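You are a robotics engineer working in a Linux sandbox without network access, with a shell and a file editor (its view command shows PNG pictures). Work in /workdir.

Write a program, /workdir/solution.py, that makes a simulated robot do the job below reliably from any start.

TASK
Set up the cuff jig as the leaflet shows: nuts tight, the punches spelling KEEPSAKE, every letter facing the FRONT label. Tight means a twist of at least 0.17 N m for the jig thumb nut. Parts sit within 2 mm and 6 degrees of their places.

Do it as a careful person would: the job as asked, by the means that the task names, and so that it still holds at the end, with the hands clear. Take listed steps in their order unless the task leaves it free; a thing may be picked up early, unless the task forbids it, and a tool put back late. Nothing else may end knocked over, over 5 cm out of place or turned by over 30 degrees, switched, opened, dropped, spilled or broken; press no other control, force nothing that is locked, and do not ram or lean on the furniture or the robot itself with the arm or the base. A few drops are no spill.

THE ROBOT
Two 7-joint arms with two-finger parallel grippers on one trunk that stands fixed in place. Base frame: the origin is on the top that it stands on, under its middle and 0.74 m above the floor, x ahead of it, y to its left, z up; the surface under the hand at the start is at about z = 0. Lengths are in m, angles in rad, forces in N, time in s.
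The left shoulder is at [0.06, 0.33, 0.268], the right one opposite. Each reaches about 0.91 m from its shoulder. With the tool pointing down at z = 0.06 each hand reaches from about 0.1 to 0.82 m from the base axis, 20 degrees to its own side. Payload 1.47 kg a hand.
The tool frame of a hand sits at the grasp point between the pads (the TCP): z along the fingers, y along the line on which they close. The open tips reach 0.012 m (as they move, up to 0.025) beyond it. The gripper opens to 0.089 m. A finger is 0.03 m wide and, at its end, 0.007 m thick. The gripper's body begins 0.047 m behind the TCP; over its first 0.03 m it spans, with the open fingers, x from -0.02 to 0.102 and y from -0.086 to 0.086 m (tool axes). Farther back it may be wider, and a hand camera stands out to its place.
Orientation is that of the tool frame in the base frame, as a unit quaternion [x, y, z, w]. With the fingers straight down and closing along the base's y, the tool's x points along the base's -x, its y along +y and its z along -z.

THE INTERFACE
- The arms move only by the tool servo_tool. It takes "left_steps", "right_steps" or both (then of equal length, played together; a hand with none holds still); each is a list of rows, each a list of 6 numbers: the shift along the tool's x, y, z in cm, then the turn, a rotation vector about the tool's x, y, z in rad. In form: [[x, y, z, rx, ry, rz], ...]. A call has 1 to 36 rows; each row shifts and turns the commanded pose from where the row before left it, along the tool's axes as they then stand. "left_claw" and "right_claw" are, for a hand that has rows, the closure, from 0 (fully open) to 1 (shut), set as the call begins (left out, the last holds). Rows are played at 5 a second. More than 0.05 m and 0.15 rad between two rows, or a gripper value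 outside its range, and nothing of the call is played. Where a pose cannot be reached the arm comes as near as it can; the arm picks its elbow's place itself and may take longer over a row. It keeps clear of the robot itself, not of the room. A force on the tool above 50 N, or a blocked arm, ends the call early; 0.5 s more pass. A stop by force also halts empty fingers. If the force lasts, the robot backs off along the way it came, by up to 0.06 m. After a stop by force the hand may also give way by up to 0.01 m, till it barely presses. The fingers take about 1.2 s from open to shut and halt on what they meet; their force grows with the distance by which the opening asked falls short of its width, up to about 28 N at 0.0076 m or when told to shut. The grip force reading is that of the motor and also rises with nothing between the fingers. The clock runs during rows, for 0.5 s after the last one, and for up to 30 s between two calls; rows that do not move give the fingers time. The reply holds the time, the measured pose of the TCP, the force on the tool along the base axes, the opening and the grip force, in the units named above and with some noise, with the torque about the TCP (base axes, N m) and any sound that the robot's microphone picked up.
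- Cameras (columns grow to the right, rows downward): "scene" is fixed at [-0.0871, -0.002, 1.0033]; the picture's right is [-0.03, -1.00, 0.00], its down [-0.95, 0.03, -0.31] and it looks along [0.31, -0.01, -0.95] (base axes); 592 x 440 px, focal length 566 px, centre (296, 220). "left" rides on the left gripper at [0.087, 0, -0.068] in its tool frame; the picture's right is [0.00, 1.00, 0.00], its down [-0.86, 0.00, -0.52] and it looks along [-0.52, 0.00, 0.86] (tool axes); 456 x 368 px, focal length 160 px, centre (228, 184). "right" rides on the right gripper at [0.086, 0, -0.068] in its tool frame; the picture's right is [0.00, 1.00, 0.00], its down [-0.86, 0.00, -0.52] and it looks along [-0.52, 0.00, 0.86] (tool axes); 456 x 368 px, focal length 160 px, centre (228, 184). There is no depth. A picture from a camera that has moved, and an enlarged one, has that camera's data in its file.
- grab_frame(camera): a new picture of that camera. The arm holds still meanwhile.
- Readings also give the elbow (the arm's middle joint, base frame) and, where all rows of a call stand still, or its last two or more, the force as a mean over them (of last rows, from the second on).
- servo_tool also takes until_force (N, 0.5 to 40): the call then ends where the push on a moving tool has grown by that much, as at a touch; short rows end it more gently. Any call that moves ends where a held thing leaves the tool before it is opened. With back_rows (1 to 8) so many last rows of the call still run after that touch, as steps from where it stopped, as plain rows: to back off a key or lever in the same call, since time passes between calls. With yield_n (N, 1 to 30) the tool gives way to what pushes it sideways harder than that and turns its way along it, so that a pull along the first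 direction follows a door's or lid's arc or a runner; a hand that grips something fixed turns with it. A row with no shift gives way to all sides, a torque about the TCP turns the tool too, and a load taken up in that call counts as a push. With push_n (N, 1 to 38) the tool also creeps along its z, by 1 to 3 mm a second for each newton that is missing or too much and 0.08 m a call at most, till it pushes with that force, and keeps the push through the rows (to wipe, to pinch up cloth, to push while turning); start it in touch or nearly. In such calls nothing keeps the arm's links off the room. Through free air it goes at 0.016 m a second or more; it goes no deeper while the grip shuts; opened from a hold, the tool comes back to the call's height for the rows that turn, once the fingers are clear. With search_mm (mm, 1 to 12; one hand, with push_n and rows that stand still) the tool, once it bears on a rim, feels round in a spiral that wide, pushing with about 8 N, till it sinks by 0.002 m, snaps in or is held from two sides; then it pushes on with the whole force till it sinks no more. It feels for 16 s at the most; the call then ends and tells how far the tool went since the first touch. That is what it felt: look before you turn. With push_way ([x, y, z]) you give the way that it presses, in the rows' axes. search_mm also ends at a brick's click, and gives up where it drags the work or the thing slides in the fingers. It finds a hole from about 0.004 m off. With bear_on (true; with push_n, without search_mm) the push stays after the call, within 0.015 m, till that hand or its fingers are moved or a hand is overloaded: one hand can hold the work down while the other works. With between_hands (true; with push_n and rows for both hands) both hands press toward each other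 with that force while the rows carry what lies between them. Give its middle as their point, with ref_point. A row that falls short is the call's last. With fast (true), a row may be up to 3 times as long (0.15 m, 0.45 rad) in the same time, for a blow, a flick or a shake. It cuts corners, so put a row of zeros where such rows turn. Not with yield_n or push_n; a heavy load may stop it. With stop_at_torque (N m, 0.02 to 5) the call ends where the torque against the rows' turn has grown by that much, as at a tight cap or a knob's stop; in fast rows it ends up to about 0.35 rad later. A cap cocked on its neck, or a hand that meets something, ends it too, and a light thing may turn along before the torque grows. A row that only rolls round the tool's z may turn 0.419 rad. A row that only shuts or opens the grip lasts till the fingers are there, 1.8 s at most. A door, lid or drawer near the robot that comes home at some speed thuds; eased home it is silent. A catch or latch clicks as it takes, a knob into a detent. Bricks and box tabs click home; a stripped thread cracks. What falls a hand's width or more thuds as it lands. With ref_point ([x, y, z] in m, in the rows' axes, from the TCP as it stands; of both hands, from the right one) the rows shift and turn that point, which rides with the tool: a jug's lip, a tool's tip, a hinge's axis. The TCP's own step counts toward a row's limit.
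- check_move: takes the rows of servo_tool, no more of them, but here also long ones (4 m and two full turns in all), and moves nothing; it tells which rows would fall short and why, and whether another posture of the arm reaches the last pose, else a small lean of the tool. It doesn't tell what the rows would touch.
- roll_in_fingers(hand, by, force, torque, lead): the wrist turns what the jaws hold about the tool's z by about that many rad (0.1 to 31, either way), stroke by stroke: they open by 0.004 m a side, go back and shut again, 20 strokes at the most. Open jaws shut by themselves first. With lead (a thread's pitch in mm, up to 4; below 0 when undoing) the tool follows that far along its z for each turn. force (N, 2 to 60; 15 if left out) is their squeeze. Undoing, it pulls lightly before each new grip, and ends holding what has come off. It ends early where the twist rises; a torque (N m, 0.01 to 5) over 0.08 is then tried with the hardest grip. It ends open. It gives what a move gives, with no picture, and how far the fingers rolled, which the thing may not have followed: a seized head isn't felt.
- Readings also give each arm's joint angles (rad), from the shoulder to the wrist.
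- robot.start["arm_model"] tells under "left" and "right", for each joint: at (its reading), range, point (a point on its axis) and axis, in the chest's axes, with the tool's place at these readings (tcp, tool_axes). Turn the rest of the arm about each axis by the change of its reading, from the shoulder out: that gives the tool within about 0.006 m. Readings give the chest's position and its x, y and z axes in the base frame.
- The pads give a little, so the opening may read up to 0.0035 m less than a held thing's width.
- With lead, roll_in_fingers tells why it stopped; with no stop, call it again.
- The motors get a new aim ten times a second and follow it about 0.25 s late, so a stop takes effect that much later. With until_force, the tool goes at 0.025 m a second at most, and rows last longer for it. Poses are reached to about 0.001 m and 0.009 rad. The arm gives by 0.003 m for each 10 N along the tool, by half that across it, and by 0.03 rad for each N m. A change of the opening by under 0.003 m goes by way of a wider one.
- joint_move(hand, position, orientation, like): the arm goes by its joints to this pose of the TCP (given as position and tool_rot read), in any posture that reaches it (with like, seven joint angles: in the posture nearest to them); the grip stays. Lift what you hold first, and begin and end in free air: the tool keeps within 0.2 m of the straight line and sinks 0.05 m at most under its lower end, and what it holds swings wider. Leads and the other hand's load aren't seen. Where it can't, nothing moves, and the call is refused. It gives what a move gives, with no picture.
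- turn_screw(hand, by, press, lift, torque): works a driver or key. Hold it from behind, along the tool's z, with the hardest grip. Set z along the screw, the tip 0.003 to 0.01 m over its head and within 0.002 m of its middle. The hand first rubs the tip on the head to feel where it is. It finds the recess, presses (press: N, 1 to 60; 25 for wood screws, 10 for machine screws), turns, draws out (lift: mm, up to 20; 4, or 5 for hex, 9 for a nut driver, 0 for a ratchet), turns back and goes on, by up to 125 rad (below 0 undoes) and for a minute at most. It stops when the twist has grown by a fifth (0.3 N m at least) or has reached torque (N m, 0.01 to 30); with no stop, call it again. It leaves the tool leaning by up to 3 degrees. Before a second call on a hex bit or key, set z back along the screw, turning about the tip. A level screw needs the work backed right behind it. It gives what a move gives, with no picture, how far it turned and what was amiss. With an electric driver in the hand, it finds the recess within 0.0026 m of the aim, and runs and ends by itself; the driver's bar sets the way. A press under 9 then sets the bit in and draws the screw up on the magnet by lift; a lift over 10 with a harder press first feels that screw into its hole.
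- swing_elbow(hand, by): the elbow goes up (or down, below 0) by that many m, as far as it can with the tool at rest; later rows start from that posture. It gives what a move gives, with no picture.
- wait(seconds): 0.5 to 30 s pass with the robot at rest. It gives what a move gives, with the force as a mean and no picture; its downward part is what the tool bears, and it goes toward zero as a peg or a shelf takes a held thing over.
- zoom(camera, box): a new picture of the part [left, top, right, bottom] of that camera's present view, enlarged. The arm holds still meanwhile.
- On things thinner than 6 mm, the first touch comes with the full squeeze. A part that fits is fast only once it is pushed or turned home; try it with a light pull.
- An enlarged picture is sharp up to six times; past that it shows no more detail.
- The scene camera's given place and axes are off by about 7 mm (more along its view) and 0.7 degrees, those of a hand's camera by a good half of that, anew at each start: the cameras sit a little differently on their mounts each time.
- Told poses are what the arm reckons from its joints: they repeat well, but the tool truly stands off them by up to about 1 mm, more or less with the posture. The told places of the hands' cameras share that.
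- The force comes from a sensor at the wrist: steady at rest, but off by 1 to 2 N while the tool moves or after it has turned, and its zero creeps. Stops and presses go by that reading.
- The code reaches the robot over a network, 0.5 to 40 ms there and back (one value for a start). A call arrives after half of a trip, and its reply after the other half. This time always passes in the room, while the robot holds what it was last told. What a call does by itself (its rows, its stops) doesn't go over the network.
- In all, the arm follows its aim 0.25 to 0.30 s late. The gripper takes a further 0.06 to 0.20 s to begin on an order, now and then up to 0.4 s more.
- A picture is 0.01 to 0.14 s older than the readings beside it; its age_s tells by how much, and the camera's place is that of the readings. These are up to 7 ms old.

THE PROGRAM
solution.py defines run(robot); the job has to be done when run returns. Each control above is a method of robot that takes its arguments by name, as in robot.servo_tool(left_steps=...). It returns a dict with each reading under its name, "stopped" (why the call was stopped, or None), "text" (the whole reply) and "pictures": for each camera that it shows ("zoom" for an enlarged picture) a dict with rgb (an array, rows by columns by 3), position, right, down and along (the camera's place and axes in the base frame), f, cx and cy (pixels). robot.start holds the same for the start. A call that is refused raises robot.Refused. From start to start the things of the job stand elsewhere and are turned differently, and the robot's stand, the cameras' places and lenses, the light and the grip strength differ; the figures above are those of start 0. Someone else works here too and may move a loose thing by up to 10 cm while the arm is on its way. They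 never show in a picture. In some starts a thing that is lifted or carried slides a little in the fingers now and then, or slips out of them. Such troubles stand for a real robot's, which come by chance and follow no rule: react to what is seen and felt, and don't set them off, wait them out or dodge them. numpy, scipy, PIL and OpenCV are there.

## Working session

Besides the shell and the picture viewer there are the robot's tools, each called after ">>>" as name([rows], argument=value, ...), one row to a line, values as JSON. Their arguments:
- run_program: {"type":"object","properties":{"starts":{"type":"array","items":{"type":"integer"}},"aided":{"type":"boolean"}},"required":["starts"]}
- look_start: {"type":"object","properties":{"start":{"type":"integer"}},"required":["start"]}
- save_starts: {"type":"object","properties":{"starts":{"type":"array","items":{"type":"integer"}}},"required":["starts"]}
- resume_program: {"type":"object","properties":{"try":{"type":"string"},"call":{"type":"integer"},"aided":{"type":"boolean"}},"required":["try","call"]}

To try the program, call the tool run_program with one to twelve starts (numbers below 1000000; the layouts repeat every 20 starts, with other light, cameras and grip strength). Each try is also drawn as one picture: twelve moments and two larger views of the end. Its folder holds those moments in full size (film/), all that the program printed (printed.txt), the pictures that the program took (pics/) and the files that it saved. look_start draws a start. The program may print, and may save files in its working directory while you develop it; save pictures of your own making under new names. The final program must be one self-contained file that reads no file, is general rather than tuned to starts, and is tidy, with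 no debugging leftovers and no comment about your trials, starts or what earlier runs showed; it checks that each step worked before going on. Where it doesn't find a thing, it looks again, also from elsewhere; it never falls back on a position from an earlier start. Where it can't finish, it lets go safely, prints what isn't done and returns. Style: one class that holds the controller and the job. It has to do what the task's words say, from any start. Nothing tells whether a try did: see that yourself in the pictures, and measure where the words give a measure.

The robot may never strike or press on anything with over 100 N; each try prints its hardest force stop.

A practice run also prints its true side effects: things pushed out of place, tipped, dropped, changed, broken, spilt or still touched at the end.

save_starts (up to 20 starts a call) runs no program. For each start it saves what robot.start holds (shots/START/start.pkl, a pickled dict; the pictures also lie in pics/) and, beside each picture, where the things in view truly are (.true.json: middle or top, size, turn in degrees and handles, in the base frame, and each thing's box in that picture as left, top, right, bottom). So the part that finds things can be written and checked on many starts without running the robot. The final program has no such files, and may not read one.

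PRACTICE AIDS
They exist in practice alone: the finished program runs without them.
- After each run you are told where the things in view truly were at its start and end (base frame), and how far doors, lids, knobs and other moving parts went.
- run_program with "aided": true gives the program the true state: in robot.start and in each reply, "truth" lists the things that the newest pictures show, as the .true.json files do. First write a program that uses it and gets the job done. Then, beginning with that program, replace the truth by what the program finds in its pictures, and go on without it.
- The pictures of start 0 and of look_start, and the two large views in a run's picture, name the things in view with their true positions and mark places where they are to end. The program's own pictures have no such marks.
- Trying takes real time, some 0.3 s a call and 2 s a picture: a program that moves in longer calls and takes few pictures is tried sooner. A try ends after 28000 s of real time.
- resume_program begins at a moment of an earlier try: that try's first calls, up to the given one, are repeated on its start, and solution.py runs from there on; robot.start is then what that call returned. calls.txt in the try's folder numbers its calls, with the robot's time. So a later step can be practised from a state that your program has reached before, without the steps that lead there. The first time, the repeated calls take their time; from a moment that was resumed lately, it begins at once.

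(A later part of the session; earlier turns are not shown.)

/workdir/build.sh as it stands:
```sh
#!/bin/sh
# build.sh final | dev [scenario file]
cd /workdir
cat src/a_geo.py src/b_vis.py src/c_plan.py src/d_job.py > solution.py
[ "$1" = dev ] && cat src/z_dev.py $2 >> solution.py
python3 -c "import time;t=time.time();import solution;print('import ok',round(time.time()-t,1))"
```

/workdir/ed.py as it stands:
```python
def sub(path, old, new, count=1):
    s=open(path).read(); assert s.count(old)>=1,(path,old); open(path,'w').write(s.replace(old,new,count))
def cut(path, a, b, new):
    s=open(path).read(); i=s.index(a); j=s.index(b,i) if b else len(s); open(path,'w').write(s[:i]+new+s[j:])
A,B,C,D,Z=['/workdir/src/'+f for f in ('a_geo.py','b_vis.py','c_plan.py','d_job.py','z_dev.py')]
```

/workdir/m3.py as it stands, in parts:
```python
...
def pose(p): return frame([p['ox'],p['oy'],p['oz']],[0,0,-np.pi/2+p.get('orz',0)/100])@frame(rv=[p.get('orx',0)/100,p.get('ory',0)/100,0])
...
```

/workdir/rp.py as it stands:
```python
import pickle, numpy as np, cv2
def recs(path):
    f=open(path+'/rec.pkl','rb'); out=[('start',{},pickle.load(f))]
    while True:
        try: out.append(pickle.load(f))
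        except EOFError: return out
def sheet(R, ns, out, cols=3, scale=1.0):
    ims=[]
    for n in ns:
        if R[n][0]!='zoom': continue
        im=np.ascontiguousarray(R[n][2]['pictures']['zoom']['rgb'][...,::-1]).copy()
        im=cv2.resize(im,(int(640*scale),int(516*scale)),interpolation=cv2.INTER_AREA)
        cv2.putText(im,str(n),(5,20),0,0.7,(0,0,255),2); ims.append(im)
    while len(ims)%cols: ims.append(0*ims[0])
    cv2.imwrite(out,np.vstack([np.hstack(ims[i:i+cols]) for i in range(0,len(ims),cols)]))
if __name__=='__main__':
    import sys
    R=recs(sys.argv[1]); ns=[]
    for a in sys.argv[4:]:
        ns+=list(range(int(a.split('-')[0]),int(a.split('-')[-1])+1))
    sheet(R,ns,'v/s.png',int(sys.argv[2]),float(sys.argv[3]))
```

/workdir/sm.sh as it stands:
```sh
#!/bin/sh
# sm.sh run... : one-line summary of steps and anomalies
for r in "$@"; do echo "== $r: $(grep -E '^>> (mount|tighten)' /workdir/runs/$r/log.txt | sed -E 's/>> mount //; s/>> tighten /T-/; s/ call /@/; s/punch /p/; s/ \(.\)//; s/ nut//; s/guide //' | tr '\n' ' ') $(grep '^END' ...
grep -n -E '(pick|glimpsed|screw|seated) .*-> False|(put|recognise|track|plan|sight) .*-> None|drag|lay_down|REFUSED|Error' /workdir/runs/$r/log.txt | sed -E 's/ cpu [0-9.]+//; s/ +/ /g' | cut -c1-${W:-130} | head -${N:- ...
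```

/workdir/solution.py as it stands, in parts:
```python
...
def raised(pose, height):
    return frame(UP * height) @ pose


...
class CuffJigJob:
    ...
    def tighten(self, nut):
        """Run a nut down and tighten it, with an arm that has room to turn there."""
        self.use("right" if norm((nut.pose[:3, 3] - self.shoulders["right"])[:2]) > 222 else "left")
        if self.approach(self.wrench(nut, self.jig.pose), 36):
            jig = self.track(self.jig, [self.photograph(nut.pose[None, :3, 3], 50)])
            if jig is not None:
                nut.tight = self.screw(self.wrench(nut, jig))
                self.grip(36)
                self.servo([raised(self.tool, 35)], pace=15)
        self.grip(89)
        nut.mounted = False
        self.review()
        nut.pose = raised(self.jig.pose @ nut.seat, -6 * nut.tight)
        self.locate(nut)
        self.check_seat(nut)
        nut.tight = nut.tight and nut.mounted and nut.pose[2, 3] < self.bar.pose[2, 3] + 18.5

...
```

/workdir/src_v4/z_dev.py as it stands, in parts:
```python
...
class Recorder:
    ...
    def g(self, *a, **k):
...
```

>>> run_program(starts=[60,61,62,63,64,65,68,69,70,71], aided=true)

```text
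start 60: the program ran to its end; ended at 1191 s after 491 calls; force stops 0; side effects: none; picture: runs/026_start60/film.png
truly, at the start (base frame, m): copper cuff blank middle [0.335, -0.12, 0.021], turned -90.0 degrees; blue guide bar middle [0.315, -0.356, 0.018], turned -71.0 degrees; cuff punch middle [0.26, 0.113, 0.047], turned -90.0 degrees; cuff punch middle [0.2, 0.147, 0.047], turned -90.0 degrees; cuff punch middle [0.26, 0.045, 0.047], turned -90.0 degrees; cuff punch middle [0.2, 0.079, 0.047], turned -90.0 degrees; cuff punch middle [0.26, 0.147, 0.047], turned -90.0 degrees; cuff punch middle [0.2, 0.113, 0.047], turned -90.0 degrees; cuff punch middle [0.2, 0.045, 0.047], turned -90.0 degrees; cuff punch middle [0.26, 0.079, 0.047], turned -90.0 degrees; jig thumb nut middle [0.235, -0.29, 0.015], turned -90.0 degrees; jig thumb nut middle [0.235, -0.355, 0.015], turned -90.0 degrees; cuff jig leaflet middle [0.542, -0.069, 0.133], turned -89.0 degrees; grey work board middle [0.275, -0.12, 0.015], turned -90.0 degrees; cuff jig middle [0.2, -0.12, 0.042], turned -90.0 degrees
truly, at the end (base frame, m): copper cuff blank middle [0.2, -0.12, 0.036], turned -90.0 degrees; blue guide bar middle [0.2, -0.119, 0.052], turned 90.0 degrees; cuff punch middle [0.2, -0.155, 0.072], turned -90.0 degrees; cuff punch middle [0.2, -0.168, 0.072], turned -90.0 degrees; cuff punch middle [0.2, -0.085, 0.072], turned -90.0 degrees; cuff punch middle [0.2, -0.112, 0.072], turned -91.0 degrees; cuff punch middle [0.2, -0.126, 0.072], turned -89.0 degrees; cuff punch middle [0.2, -0.141, 0.072], turned -90.0 degrees; cuff punch middle [0.2, -0.07, 0.072], turned -90.0 degrees; cuff punch middle [0.2, -0.099, 0.072], turned -90.0 degrees; jig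 thumb nut middle [0.2, -0.028, 0.069], turned 10.0 degrees; jig thumb nut middle [0.2, -0.212, 0.069], turned -86.0 degrees; cuff jig middle [0.2, -0.12, 0.042], turned -90.0 degrees; grey work board middle [0.275, -0.12, 0.015], turned -90.0 degrees; cuff jig leaflet middle [0.542, -0.069, 0.133], turned -89.0 degrees

start 61: the program ran to its end; ended at 1199 s after 499 calls; force stops 0; side effects: none; picture: runs/026_start61/film.png
truly, at the start (base frame, m): copper cuff blank middle [0.335, -0.07, 0.021], turned -90.0 degrees; blue guide bar middle [0.39, -0.25, 0.026], turned -90.0 degrees; cuff punch middle [0.26, 0.163, 0.047], turned -90.0 degrees; cuff punch middle [0.2, 0.197, 0.047], turned -90.0 degrees; cuff punch middle [0.26, 0.095, 0.047], turned -90.0 degrees; cuff punch middle [0.2, 0.129, 0.047], turned -90.0 degrees; cuff punch middle [0.26, 0.197, 0.047], turned -90.0 degrees; cuff punch middle [0.2, 0.163, 0.047], turned -90.0 degrees; cuff punch middle [0.2, 0.095, 0.047], turned -90.0 degrees; cuff punch middle [0.26, 0.129, 0.047], turned -90.0 degrees; jig thumb nut middle [0.235, -0.24, 0.015], turned -90.0 degrees; jig thumb nut middle [0.235, -0.305, 0.015], turned -90.0 degrees; cuff jig leaflet middle [0.539, -0.059, 0.133], turned -89.0 degrees; grey work board middle [0.275, -0.07, 0.015], turned -90.0 degrees; cuff jig middle [0.2, -0.07, 0.042], turned -90.0 degrees
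truly, at the end (base frame, m): blue guide bar middle [0.2, -0.069, 0.052], turned -90.0 degrees; cuff punch middle [0.2, -0.104, 0.072], turned -89.0 degrees; cuff punch middle [0.199, -0.118, 0.072], turned -90.0 degrees; cuff punch middle [0.2, -0.034, 0.072], turned -90.0 degrees; cuff punch middle [0.2, -0.062, 0.072], turned -90.0 degrees; cuff punch middle [0.2, -0.076, 0.072], turned -90.0 degrees; cuff punch middle [0.199, -0.09, 0.072], turned -91.0 degrees; cuff punch middle [0.2, -0.02, 0.072], turned -90.0 degrees; cuff punch middle [0.2, -0.048, 0.072], turned -90.0 degrees; jig thumb nut middle [0.199, -0.162, 0.069], turned 2.0 degrees; jig thumb nut middle [0.199, 0.022, 0.069], turned -7.0 degrees; cuff jig middle [0.199, -0.07, 0.042], turned -90.0 degrees; grey work board middle [0.275, -0.07, 0.015], turned -90.0 degrees; cuff jig leaflet middle [0.539, -0.059, 0.133], turned -89.0 degrees

start 62: the program ran to its end; ended at 1240 s after 523 calls; force stops 0; side effects: none; picture: runs/026_start62/film.png
truly, at the start (base frame, m): copper cuff blank middle [0.335, -0.12, 0.021], turned -90.0 degrees; blue guide bar middle [0.352, -0.399, 0.018], turned -90.0 degrees; cuff punch middle [0.26, 0.113, 0.047], turned -90.0 degrees; cuff punch middle [0.2, 0.147, 0.047], turned -90.0 degrees; cuff punch middle [0.26, 0.045, 0.047], turned -90.0 degrees; cuff punch middle [0.2, 0.079, 0.047], turned -90.0 degrees; cuff punch middle [0.26, 0.147, 0.047], turned -90.0 degrees; cuff punch middle [0.2, 0.113, 0.047], turned -90.0 degrees; cuff punch middle [0.2, 0.045, 0.047], turned -90.0 degrees; cuff punch middle [0.26, 0.079, 0.047], turned -90.0 degrees; jig thumb nut middle [0.221, -0.291, 0.015], turned -64.0 degrees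; jig thumb nut middle [0.235, -0.355, 0.015], turned -90.0 degrees; cuff jig leaflet middle [0.536, -0.106, 0.133], turned -91.0 degrees; grey work board middle [0.275, -0.12, 0.015], turned -90.0 degrees; cuff jig middle [0.2, -0.12, 0.042], turned -90.0 degrees
truly, at the end (base frame, m): copper cuff blank middle [0.202, -0.122, 0.036], turned 89.0 degrees; blue guide bar middle [0.202, -0.122, 0.052], turned -91.0 degrees; cuff punch middle [0.201, -0.157, 0.072], turned -92.0 degrees; cuff punch middle [0.201, -0.171, 0.072], turned -92.0 degrees; cuff punch middle [0.203, -0.087, 0.072], turned -92.0 degrees; cuff punch middle [0.202, -0.115, 0.072], turned -91.0 degrees; cuff punch middle [0.202, -0.13, 0.072], turned -91.0 degrees; cuff punch middle [0.201, -0.143, 0.072], turned -91.0 degrees; cuff punch middle [0.203, -0.073, 0.072], turned -92.0 degrees; cuff punch middle [0.203, -0.101, 0.072], turned -91.0 degrees; jig thumb nut middle [0.204, -0.03, 0.069], turned 118.0 degrees; jig thumb nut middle [0.199, -0.214, 0.069], turned -103.0 degrees; cuff jig middle [0.202, -0.122, 0.042], turned -91.0 degrees; grey work board middle [0.275, -0.12, 0.015], turned -90.0 degrees; cuff jig leaflet middle [0.536, -0.106, 0.133], turned -91.0 degrees

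start 63: the program ran to its end; ended at 1283 s after 532 calls; force stops 0; side effects: none; picture: runs/026_start63/film.png
truly, at the start (base frame, m): copper cuff blank middle [0.335, -0.12, 0.021], turned -90.0 degrees; blue guide bar middle [0.438, -0.333, 0.01], turned -89.0 degrees; cuff punch middle [0.26, 0.113, 0.047], turned -90.0 degrees; cuff punch middle [0.2, 0.147, 0.047], turned -90.0 degrees; cuff punch middle [0.26, 0.045, 0.047], turned -90.0 degrees; cuff punch middle [0.2, 0.079, 0.047], turned -90.0 degrees; cuff punch middle [0.26, 0.147, 0.047], turned -90.0 degrees; cuff punch middle [0.2, 0.113, 0.047], turned -90.0 degrees; cuff punch middle [0.2, 0.045, 0.047], turned -90.0 degrees; cuff punch middle [0.26, 0.079, 0.047], turned -90.0 degrees; jig thumb nut middle [0.232, -0.266, 0.015], turned -105.0 degrees; jig thumb nut middle [0.218, -0.345, 0.015], turned 103.0 degrees; cuff jig leaflet middle [0.546, -0.119, 0.133], turned -89.0 degrees; grey work board middle [0.275, -0.12, 0.015], turned -90.0 degrees; cuff jig middle [0.2, -0.12, 0.042], turned -90.0 degrees
truly, at the end (base frame, m): copper cuff blank middle [0.2, -0.12, 0.036], turned -90.0 degrees; blue guide bar middle [0.2, -0.12, 0.052], turned 90.0 degrees; cuff punch middle [0.2, -0.154, 0.072], turned -90.0 degrees; cuff punch middle [0.2, -0.169, 0.072], turned -89.0 degrees; cuff punch middle [0.2, -0.085, 0.072], turned -90.0 degrees; cuff punch middle [0.2, -0.112, 0.072], turned -90.0 degrees; cuff punch middle [0.2, -0.127, 0.072], turned -89.0 degrees; cuff punch middle [0.2, -0.141, 0.072], turned -90.0 degrees; cuff punch middle [0.2, -0.07, 0.072], turned -90.0 degrees; cuff punch middle [0.2, -0.099, 0.072], turned -90.0 degrees; jig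 thumb nut middle [0.201, -0.028, 0.069], turned 82.0 degrees; jig thumb nut middle [0.2, -0.212, 0.069], turned 101.0 degrees; cuff jig middle [0.2, -0.12, 0.042], turned -90.0 degrees; grey work board middle [0.275, -0.12, 0.015], turned -90.0 degrees; cuff jig leaflet middle [0.546, -0.119, 0.133], turned -89.0 degrees

start 64: the program ran to its end; ended at 1425 s after 614 calls; force stops 0; side effects: none; picture: runs/026_start64/film.png
truly, at the start (base frame, m): copper cuff blank middle [0.335, -0.12, 0.021], turned -90.0 degrees; blue guide bar middle [0.313, -0.315, 0.018], turned -76.0 degrees; cuff punch middle [0.26, 0.113, 0.047], turned -90.0 degrees; cuff punch middle [0.2, 0.147, 0.047], turned -90.0 degrees; cuff punch middle [0.26, 0.045, 0.047], turned -90.0 degrees; cuff punch middle [0.2, 0.079, 0.047], turned -90.0 degrees; cuff punch middle [0.26, 0.147, 0.047], turned -90.0 degrees; cuff punch middle [0.2, 0.113, 0.047], turned -90.0 degrees; cuff punch middle [0.2, 0.045, 0.047], turned -90.0 degrees; cuff punch middle [0.26, 0.079, 0.047], turned -90.0 degrees; jig thumb nut middle [0.235, -0.29, 0.015], turned -90.0 degrees; jig thumb nut middle [0.235, -0.355, 0.015], turned -90.0 degrees; cuff jig leaflet middle [0.537, -0.082, 0.133], turned -91.0 degrees; grey work board middle [0.275, -0.12, 0.015], turned -90.0 degrees; cuff jig middle [0.2, -0.12, 0.042], turned -90.0 degrees
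truly, at the end (base frame, m): copper cuff blank middle [0.201, -0.12, 0.036], turned -91.0 degrees; blue guide bar middle [0.201, -0.12, 0.052], turned -91.0 degrees; cuff punch middle [0.201, -0.156, 0.072], turned -91.0 degrees; cuff punch middle [0.201, -0.17, 0.072], turned -91.0 degrees; cuff punch middle [0.202, -0.086, 0.072], turned -91.0 degrees; cuff punch middle [0.202, -0.113, 0.072], turned -91.0 degrees; cuff punch middle [0.202, -0.128, 0.072], turned -90.0 degrees; cuff punch middle [0.201, -0.141, 0.072], turned -90.0 degrees; cuff punch middle [0.202, -0.072, 0.072], turned -91.0 degrees; cuff punch middle [0.202, -0.099, 0.072], turned -91.0 degrees; jig thumb nut middle [0.2, -0.213, 0.069], turned -78.0 degrees; jig thumb nut middle [0.202, -0.029, 0.069], turned 172.0 degrees; cuff jig middle [0.201, -0.121, 0.042], turned -91.0 degrees; grey work board middle [0.275, -0.12, 0.015], turned -90.0 degrees; cuff jig leaflet middle [0.537, -0.082, 0.133], turned -91.0 degrees

start 65: the program ran to its end; ended at 1189 s after 490 calls; force stops 0; side effects: none; picture: runs/026_start65/film.png
truly, at the start (base frame, m): copper cuff blank middle [0.335, -0.07, 0.021], turned -90.0 degrees; blue guide bar middle [0.355, -0.317, 0.022], turned -68.0 degrees; cuff punch middle [0.26, 0.163, 0.047], turned -90.0 degrees; cuff punch middle [0.2, 0.197, 0.047], turned -90.0 degrees; cuff punch middle [0.26, 0.095, 0.047], turned -90.0 degrees; cuff punch middle [0.2, 0.129, 0.047], turned -90.0 degrees; cuff punch middle [0.26, 0.197, 0.047], turned -90.0 degrees; cuff punch middle [0.2, 0.163, 0.047], turned -90.0 degrees; cuff punch middle [0.2, 0.095, 0.047], turned -90.0 degrees; cuff punch middle [0.26, 0.129, 0.047],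 turned -90.0 degrees; jig thumb nut middle [0.248, -0.212, 0.015], turned 152.0 degrees; jig thumb nut middle [0.235, -0.305, 0.015], turned -90.0 degrees; cuff jig leaflet middle [0.548, -0.032, 0.133], turned -91.0 degrees; grey work board middle [0.275, -0.07, 0.015], turned -90.0 degrees; cuff jig middle [0.2, -0.07, 0.042], turned -90.0 degrees
truly, at the end (base frame, m): blue guide bar middle [0.199, -0.069, 0.052], turned 90.0 degrees; cuff punch middle [0.199, -0.104, 0.072], turned -90.0 degrees; cuff punch middle [0.199, -0.119, 0.072], turned -90.0 degrees; cuff punch middle [0.2, -0.034, 0.072], turned -90.0 degrees; cuff punch middle [0.2, -0.062, 0.072], turned -90.0 degrees; cuff punch middle [0.199, -0.076, 0.072], turned -91.0 degrees; cuff punch middle [0.2, -0.09, 0.072], turned -91.0 degrees; cuff punch middle [0.199, -0.02, 0.072], turned -90.0 degrees; cuff punch middle [0.199, -0.048, 0.072], turned -91.0 degrees; jig thumb nut middle [0.199, -0.162, 0.069], turned 129.0 degrees; jig thumb nut middle [0.2, 0.022, 0.069], turned -55.0 degrees; cuff jig middle [0.199, -0.07, 0.042], turned -90.0 degrees; grey work board middle [0.275, -0.07, 0.015], turned -90.0 degrees; cuff jig leaflet middle [0.548, -0.032, 0.133], turned -91.0 degrees

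start 68: the program ran to its end; ended at 1061 s after 450 calls; force stops 0; side effects: none; picture: runs/026_start68/film.png
truly, at the start (base frame, m): copper cuff blank middle [0.385, -0.12, 0.021], turned -90.0 degrees; blue guide bar middle [0.396, -0.401, 0.022], turned -113.0 degrees; cuff punch middle [0.31, 0.113, 0.047], turned -90.0 degrees; cuff punch middle [0.25, 0.147, 0.047], turned -90.0 degrees; cuff punch middle [0.31, 0.045, 0.047], turned -90.0 degrees; cuff punch middle [0.25, 0.079, 0.047], turned -90.0 degrees; cuff punch middle [0.31, 0.147, 0.047], turned -90.0 degrees; cuff punch middle [0.25, 0.113, 0.047], turned -90.0 degrees; cuff punch middle [0.25, 0.045, 0.047], turned -90.0 degrees; cuff punch middle [0.31, 0.079, 0.047], turned -90.0 degrees; jig thumb nut middle [0.302, -0.26, 0.015], turned 143.0 degrees; jig thumb nut middle [0.29, -0.329, 0.015], turned 168.0 degrees; cuff jig middle [0.25, -0.12, 0.042], turned -90.0 degrees; grey work board middle [0.325, -0.12, 0.015], turned -90.0 degrees; cuff jig leaflet middle [0.6, -0.107, 0.133], turned -90.0 degrees
truly, at the end (base frame, m): copper cuff blank middle [0.249, -0.119, 0.036], turned -90.0 degrees; blue guide bar middle [0.249, -0.12, 0.052], turned -90.0 degrees; cuff punch middle [0.25, -0.155, 0.072], turned -90.0 degrees; cuff punch middle [0.249, -0.169, 0.072], turned -90.0 degrees; cuff punch middle [0.25, -0.085, 0.072], turned -90.0 degrees; cuff punch middle [0.25, -0.113, 0.072], turned -90.0 degrees; cuff punch middle [0.25, -0.127, 0.072], turned -90.0 degrees; cuff punch middle [0.249, -0.141, 0.072], turned -90.0 degrees; cuff punch middle [0.249, -0.071, 0.072], turned -91.0 degrees; cuff punch middle [0.25, -0.099, 0.072], turned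 -90.0 degrees; jig thumb nut middle [0.249, -0.212, 0.069], turned 107.0 degrees; jig thumb nut middle [0.25, -0.028, 0.069], turned 82.0 degrees; cuff jig middle [0.249, -0.12, 0.042], turned -90.0 degrees; grey work board middle [0.325, -0.12, 0.015], turned -90.0 degrees; cuff jig leaflet middle [0.6, -0.107, 0.133], turned -90.0 degrees

start 69: the program ran to its end; ended at 1151 s after 470 calls; force stops 0; side effects: none; picture: runs/026_start69/film.png
truly, at the start (base frame, m): copper cuff blank middle [0.335, -0.12, 0.021], turned -90.0 degrees; blue guide bar middle [0.315, -0.414, 0.018], turned 8.0 degrees; cuff punch middle [0.26, 0.113, 0.047], turned -90.0 degrees; cuff punch middle [0.2, 0.147, 0.047], turned -90.0 degrees; cuff punch middle [0.26, 0.045, 0.047], turned -90.0 degrees; cuff punch middle [0.2, 0.079, 0.047], turned -90.0 degrees; cuff punch middle [0.26, 0.147, 0.047], turned -90.0 degrees; cuff punch middle [0.2, 0.113, 0.047], turned -90.0 degrees; cuff punch middle [0.2, 0.045, 0.047], turned -90.0 degrees; cuff punch middle [0.26, 0.079, 0.047], turned -90.0 degrees; jig thumb nut middle [0.235, -0.29, 0.015], turned -90.0 degrees; jig thumb nut middle [0.218, -0.351, 0.015], turned 128.0 degrees; cuff jig leaflet middle [0.54, -0.117, 0.133], turned -91.0 degrees; grey work board middle [0.275, -0.12, 0.015], turned -90.0 degrees; cuff jig middle [0.2, -0.12, 0.042], turned -90.0 degrees
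truly, at the end (base frame, m): copper cuff blank middle [0.2, -0.12, 0.036], turned -90.0 degrees; blue guide bar middle [0.2, -0.119, 0.052], turned 90.0 degrees; cuff punch middle [0.199, -0.154, 0.072], turned -90.0 degrees; cuff punch middle [0.199, -0.168, 0.072], turned -90.0 degrees; cuff punch middle [0.2, -0.085, 0.072], turned -91.0 degrees; cuff punch middle [0.2, -0.113, 0.072], turned -91.0 degrees; cuff punch middle [0.2, -0.126, 0.072], turned -91.0 degrees; cuff punch middle [0.2, -0.14, 0.072], turned -91.0 degrees; cuff punch middle [0.2, -0.071, 0.072], turned -90.0 degrees; cuff punch middle [0.2, -0.098, 0.072], turned -90.0 degrees; jig thumb nut middle [0.199, -0.212, 0.069], turned -49.0 degrees; jig thumb nut middle [0.2, -0.028, 0.069], turned 49.0 degrees; cuff jig middle [0.2, -0.12, 0.042], turned -90.0 degrees; grey work board middle [0.275, -0.12, 0.015], turned -90.0 degrees; cuff jig leaflet middle [0.54, -0.117, 0.133], turned -91.0 degrees

start 70: the program ran to its end; ended at 1417 s after 607 calls; force stops 0; side effects: none; picture: runs/026_start70/film.png
truly, at the start (base frame, m): copper cuff blank middle [0.335, -0.12, 0.021], turned -90.0 degrees; blue guide bar middle [0.359, -0.371, 0.023], turned 79.0 degrees; cuff punch middle [0.26, 0.113, 0.047], turned -90.0 degrees; cuff punch middle [0.2, 0.147, 0.047], turned -90.0 degrees; cuff punch middle [0.26, 0.045, 0.047], turned -90.0 degrees; cuff punch middle [0.2, 0.079, 0.047], turned -90.0 degrees; cuff punch middle [0.26, 0.147, 0.047], turned -90.0 degrees; cuff punch middle [0.2, 0.113, 0.047], turned -90.0 degrees; cuff punch middle [0.2, 0.045, 0.047], turned -90.0 degrees; cuff punch middle [0.26, 0.079, 0.047], turned -90.0 degrees;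 jig thumb nut middle [0.235, -0.29, 0.015], turned -90.0 degrees; jig thumb nut middle [0.223, -0.368, 0.015], turned -51.0 degrees; cuff jig leaflet middle [0.548, -0.116, 0.133], turned -90.0 degrees; grey work board middle [0.275, -0.12, 0.015], turned -90.0 degrees; cuff jig middle [0.2, -0.12, 0.042], turned -90.0 degrees
truly, at the end (base frame, m): copper cuff blank middle [0.2, -0.12, 0.036], turned -90.0 degrees; blue guide bar middle [0.2, -0.12, 0.052], turned 90.0 degrees; cuff punch middle [0.2, -0.155, 0.072], turned -91.0 degrees; cuff punch middle [0.2, -0.169, 0.072], turned -90.0 degrees; cuff punch middle [0.201, -0.084, 0.072], turned -90.0 degrees; cuff punch middle [0.2, -0.113, 0.072], turned -91.0 degrees; cuff punch middle [0.201, -0.127, 0.072], turned -90.0 degrees; cuff punch middle [0.2, -0.141, 0.072], turned -91.0 degrees; cuff punch middle [0.201, -0.07, 0.072], turned -90.0 degrees; cuff punch middle [0.201, -0.099, 0.072], turned -90.0 degrees; jig thumb nut middle [0.2, -0.212, 0.069], turned -85.0 degrees; jig thumb nut middle [0.2, -0.028, 0.069], turned 71.0 degrees; cuff jig middle [0.2, -0.12, 0.042], turned -90.0 degrees; grey work board middle [0.275, -0.12, 0.015], turned -90.0 degrees; cuff jig leaflet middle [0.548, -0.116, 0.133], turned -90.0 degrees

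start 71: the program ran to its end; ended at 1121 s after 482 calls; force stops 0; side effects: none; picture: runs/026_start71/film.png
truly, at the start (base frame, m): copper cuff blank middle [0.435, -0.07, 0.021], turned -90.0 degrees; blue guide bar middle [0.481, -0.295, 0.025], turned -111.0 degrees; cuff punch middle [0.36, 0.163, 0.047], turned -90.0 degrees; cuff punch middle [0.3, 0.197, 0.047], turned -90.0 degrees; cuff punch middle [0.36, 0.095, 0.047], turned -90.0 degrees; cuff punch middle [0.3, 0.129, 0.047], turned -90.0 degrees; cuff punch middle [0.36, 0.197, 0.047], turned -90.0 degrees; cuff punch middle [0.3, 0.163, 0.047], turned -90.0 degrees; cuff punch middle [0.3, 0.095, 0.047], turned -90.0 degrees; cuff punch middle [0.36, 0.129, 0.047], turned -90.0 degrees; jig thumb nut middle [0.345, -0.248, 0.015], turned -36.0 degrees; jig thumb nut middle [0.335, -0.305, 0.015], turned -90.0 degrees; cuff jig middle [0.3, -0.07, 0.042], turned -90.0 degrees; grey work board middle [0.375, -0.07, 0.015], turned -90.0 degrees; cuff jig leaflet middle [0.642, -0.07, 0.133], turned -90.0 degrees
truly, at the end (base frame, m): copper cuff blank middle [0.299, -0.071, 0.036], turned -90.0 degrees; blue guide bar middle [0.299, -0.071, 0.052], turned -90.0 degrees; cuff punch middle [0.299, -0.106, 0.072], turned -90.0 degrees; cuff punch middle [0.299, -0.12, 0.072], turned -90.0 degrees; cuff punch middle [0.299, -0.036, 0.072], turned -90.0 degrees; cuff punch middle [0.299, -0.064, 0.072], turned -90.0 degrees; cuff punch middle [0.299, -0.078, 0.072], turned -89.0 degrees; cuff punch middle [0.299, -0.092, 0.072], turned -90.0 degrees; cuff punch middle [0.299, -0.022, 0.072], turned -90.0 degrees; cuff punch middle [0.299, -0.05, 0.072], turned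 -90.0 degrees; jig thumb nut middle [0.299, -0.163, 0.069], turned 76.0 degrees; jig thumb nut middle [0.299, 0.021, 0.069], turned -14.0 degrees; cuff jig middle [0.299, -0.071, 0.042], turned -90.0 degrees; grey work board middle [0.375, -0.07, 0.015], turned -90.0 degrees; cuff jig leaflet middle [0.642, -0.07, 0.133], turned -90.0 degrees
```

```bash
cd /workdir && cat > t9.py <<'E'
import sys,glob,numpy as np
from rp import recs
for d in sorted(sum([glob.glob('runs/'+a) for a in sys.argv[1:]],[])):
    R=recs(d); last={}; tw=[]; drops=0
    for n,(name,kw,out) in enumerate(R):
        if isinstance(out,str): continue
        for t in out.get('truth') or []: last[t['name']]=(n,t)
        if name=='roll_in_fingers' and out['stopped']: tw.append(out['stopped'][:70])
        drops+='left the tool' in (out.get('stopped') or '')
    j=np.array(last['cuff jig'][1]['centre']); n,b=last['copper cuff blank']; g=last['blue guide bar'][1]
    print(d[5:], 'blank@%d/%d'%(n,len(R)), (1000*(np.array(b['centre'])-j)).round(), b['tilt'], 'bar tilt',g['tilt'],'nut tilt',last['jig thumb nut'][1]['tilt'],'drops',drops, len(tw))
print(tw); print([o['text'] for nme,k,o in R if nme=='roll_in_fingers'][-1][:420])
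E
python3 t9.py 023_start57 '026_*'; N=6 ./sm.sh 026_start64 026_start70 026_start62 | cut -c1-220; grep -E "^(>> mount|   lower)" runs/026_*/log.txt | awk '/>>/{p=$3" "$4} /lower/{for(i=1;i<=NF;i++) if($i=="->" && $(i+1)>2.5) print substr($1,6,11),p,$(i+1)}'
```

```text
023_start57 blank@484/485 [ 0.  0. -6.] 0 bar tilt 0 nut tilt 0 drops 0 2
026_start60 blank@491/492 [ 0.  0. -6.] 0 bar tilt 0 nut tilt 0 drops 0 2
026_start61 blank@499/500 [ 1.  1. -6.] 0 bar tilt 0 nut tilt 0 drops 0 2
026_start62 blank@523/524 [ 0.  0. -6.] 0 bar tilt 0 nut tilt 0 drops 0 2
026_start63 blank@532/533 [ 0.  0. -6.] 0 bar tilt 0 nut tilt 0 drops 0 2
026_start64 blank@614/615 [ 0.  1. -6.] 0 bar tilt 0 nut tilt 0 drops 0 6
026_start65 blank@490/491 [ 1.  0. -6.] 0 bar tilt 0 nut tilt 0 drops 0 2
026_start68 blank@450/451 [ 0.  1. -6.] 0 bar tilt 0 nut tilt 0 drops 0 2
026_start69 blank@470/471 [ 0.  0. -6.] 0 bar tilt 0 nut tilt 0 drops 0 2
026_start70 blank@607/608 [ 0.  0. -6.] 0 bar tilt 0 nut tilt 0 drops 0 2
026_start71 blank@482/483 [ 0.  0. -6.] 0 bar tilt 0 nut tilt 0 drops 0 2
['the twist at the wrist rose to the torque asked for', 'the twist at the wrist rose to the torque asked for']
t: 834.1
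left_position: [0.3636, 0.1832, 0.8131]
left_tool_rot: [0.051, 0.901, -0.166, 0.397]
left_force: [0.0, 0.4, 0.0]
left_mean force: [0.01, 0.26, -0.04]
left_torque: [-0.05, -0.08, 0.04]
left_gripper_width: 0.0887
left_gripper_force: 0.1
left_joint angles: [0.744, -0.028, -0.257, 0.4, -0.033, 1.878, -2.798]
left_elbow: [0.0997, 0.311, 0.562]
right_position: [0.2989, -0.1628, 0.0905]
right_tool_rot: [1.0, 0.018,
== 026_start64: blank@69 bar@105 left@146 right@177 T-left@209 T-right@247 T-right@288 T-right@315 T-right@342 T-right@369 p1@396 p2@424 p3@442 p4@492 p5@509 p6@530 p7@561 p8@579  END 1424.7 [] [np.True_, np.True_]
70: recognise right nut -> None 
707: glimpsed punch 3 (E) -> False 
834: glimpsed punch 6 (A) -> False 
== 026_start70: blank@65 bar@116 bar@135 left@175 right@209 T-left@242 T-right@280 p1@322 p2@348 p3@384 p3@424 p4@460 p5@478 p6@497 p6@537 p7@554 p8@572  END 1416.8 [] [np.True_, np.True_]
165: pick guide bar -> False 
190: seated guide bar -> False [250.7 159.8 -29.7 27.2 -2.6 -11.1]
591: put punch 3 (E) -> None 
594: seated punch 3 (E) -> False [-177. 58.3 -44.1 0.2 -0.4 0.3]
637: seated punch 3 (E) -> False [-177.5 58.3 -24.9 0.2 0.1 1.4]
792: put punch 6 (A) -> None 
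== 026_start62: blank@73 bar@136 left@176 right@212 T-left@245 T-right@284 p1@324 p2@352 p3@383 p4@414 p5@431 p6@449 p7@467 p8@486  END 1240.3 [] [np.True_, np.True_]
544: glimpsed punch 2 (E) -> False 
597: glimpsed punch 3 (E) -> False 
026_start60 blank call 7.1438867615006245
026_start60 punch 3 5.270840367952104
026_start62 blank call 5.786796312910681
026_start62 blank call 3.111485842932339
026_start62 punch 3 5.079596836191982
026_start64 punch 1 5.242160520029358
026_start64 punch 3 6.462018579611495
026_start70 blank call 6.766256605481843
026_start70 punch 2 15.109898547790237
026_start70 punch 3 6.517463754340497
026_start71 blank call 4.040142866194884
```

```bash
cd /workdir && sed -n '/tighten right nut call 247/,/mount punch 1/p' runs/026_start64/log.txt | grep -E "tighten|roll_|screw|recognise|seated" | sed -E 's/ +/ /g; s/ q \[[^]]*\]//' | cut -c1-200
```

```text
>> tighten right nut call 247
 . 268 roll_ l t 706.2 [ 199.9 -213.3 91.3 -85.5 0.3 0.5] w 36.0 F [0.1, -1.6, 0.4] T [0.19, 0.0, 0.04] {'fingers rolled': 19.024, 'strokes': 7} 
 . 270 roll_ l t 766.9 [ 199.9 -212.9 90.9 -85.8 0.2 0.1] w 35.1 F [0.1, -0.2, 0.0] T [0.02, 0.01, 0.01] {'fingers rolled': 15.708, 'strokes': 6} 
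 . 271 roll_ l t 802.1 [ 199.7 -212.4 90.4 101.4 -0.2 -0.1] w 35.1 F [0.1, 1.7, -0.4] T [-0.2, 0.03, -0.03] the twist at the wrist rose to the torque asked for {'fingers rolled': 3.979, 'strokes': 4} 
 screw [ 200. -212.7 91.2 122.5 131.9 -0. ] -> True cpu 0.2
 recognise jig -> [ 200.8 -120.5 7.2 0. 0. -90.8] [0.6, 0.6] ERR [-0.2 0.5 -1.3] tilt 0/0.0 cpu 0.4
 recognise right nut -> [ 199.8 -212.6 68.9 0. -0. 175.6] [0.95, 0.92, 0.93, 0.49] ERR [-0.2 0.4 -0.1] tilt 0/0.0 cpu 0.2
 seated right nut -> True [ 0.1 0.2 -5.3 0. -0. -93.6] cpu 0.0
>> tighten right nut call 288
 . 298 roll_ l t 856.1 [ 199.7 -211.5 90.8 100.6 0.1 0.1] w 35.1 F [-0.1, 0.1, 0.1] T [-0.02, -0.01, 0.0] the twist at the wrist rose to the torque asked for {'fingers rolled': 0.035, 'strokes': 2} 
 screw [ 199.5 -212.1 90.8 -142.3 110.3 0. ] -> True cpu 0.0
 recognise jig -> [ 200.7 -120.9 7.2 0. -0. -90.9] [0.54, 0.54, 0.55] ERR [-0.3 0.1 -1.3] tilt 0/0.0 cpu 0.7
 recognise right nut -> [ 199.8 -212.6 69.2 -0. -0. -157.4] [0.97, 0.97, 0.96, 0.5] ERR [-0.2 0.4 0.2] tilt 0/0.0 cpu 0.3
 seated right nut -> True [ -0.3 0.5 -5.1 -0. -0. -66.5] cpu 0.0
>> tighten right nut call 315
 . 325 roll_ l t 909.5 [ 200.1 -212.9 91. 100.2 0.2 0. ] w 35.1 F [0.1, 0.0, -0.2] T [0.0, 0.01, 0.0] the twist at the wrist rose to the torque asked for {'fingers rolled': 0.035, 'strokes': 2} 
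 screw [ 199.3 -212.3 91. -142.2 110.3 0. ] -> True cpu 0.0
 recognise jig -> [ 200.8 -120.8 7.2 0. 0. -90.9] [0.48, 0.48] ERR [-0.2 0.2 -1.3] tilt 0/0.0 cpu 0.6
 recognise right nut -> [ 199.7 -212.5 68.9 -0. -0. -142.7] [0.98, 0.96, 0.95, 0.51] ERR [-0.3 0.5 -0.1] tilt 0/0.0 cpu 0.1
 seated right nut -> True [ -0.3 0.4 -5.4 -0. -0. -51.8] cpu 0.0
>> tighten right nut call 342
 . 352 roll_ l t 963.9 [ 199.7 -212.5 91.3 100.1 -0.2 -0. ] w 35.1 F [-0.1, 0.1, 0.1] T [-0.02, -0.02, 0.01] the twist at the wrist rose to the torque asked for {'fingers rolled': 0.035, 'strokes': 2}
 screw [ 199.4 -212.3 90.8 -142.2 110.3 0. ] -> True cpu 0.0
 recognise jig -> [ 200.7 -120.6 7.2 0. 0. -90.9] [0.58, 0.58] ERR [-0.3 0.4 -1.3] tilt 0/0.0 cpu 0.5
 recognise right nut -> [ 199.9 -212.6 69.1 -0. -0. -107.3] [0.95, 0.96, 0.96, 0.48] ERR [-0.1 0.4 0.1] tilt 0/0.0 cpu 0.2
 seated right nut -> True [ -0. 0.7 -5.1 -0. -0. -16.4] cpu 0.0
>> tighten right nut call 369
 . 379 roll_ l t 1017.1 [ 199.3 -212.1 90.7 99.8 -0.2 -0. ] w 35.1 F [-0.2, -0.3, 0.0] T [0.05, -0.02, 0.0] the twist at the wrist rose to the torque asked for {'fingers rolled': 0.017, 'strokes': 2} 
 screw [ 199.2 -212.3 91. -142.2 110.3 0. ] -> True cpu 0.0
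 recognise jig -> [ 200.6 -120.7 7.2 0. -0. -90.9] [0.57, 0.57, 0.57] ERR [-0.4 0.3 -1.3] tilt 0/0.0 cpu 0.6
 recognise right nut -> [ 199.6 -212.7 68.4 0. -0. 179.6] [0.93, 0.93, 0.92, 0.93, 0.47] ERR [-0.4 0.3 -0.6] tilt 0/0.0 cpu 0.2
 seated right nut -> True [ -0. 0.4 -5.8 -0. -0. -89.5] cpu 0.0
```

```bash
cd /workdir && for f in runs/02[236]_*/log.txt; do awk '/>> tighten/{n=$3} /screw.*True/{s=1} /^>> locate (left|right)/{if(s&&$3==n)l=1} /seated/{if(l){gsub(/[][]/," ");print $8; s=0;l=0}}' $f; done | sort -n | sed -n '1p;$p'
python3 - <<'E'
from ed import *
sub(D,"""        nut.pose = raised(self.jig.pose @ nut.seat, -6 * nut.tight)
""","""        on_top = self.jig.pose @ nut.seat
        nut.pose = raised(on_top, -6 * nut.tight)
""")
sub(D,"nut.pose[2, 3] < self.bar.pose[2, 3] + 18.5","nut.pose[2, 3] < on_top[2, 3] - 3.5")
E
./build.sh final; tail -5 solution.py; grep -n -E "truth|open\(|pickle" solution.py; md5sum solution.py
```

```text
-7.6
-5.1
import ok 0.9
                self.review()


def run(robot):
    CuffJigJob(robot).run()
063a5a2732377e96caeb39169d997fd2  solution.py
```

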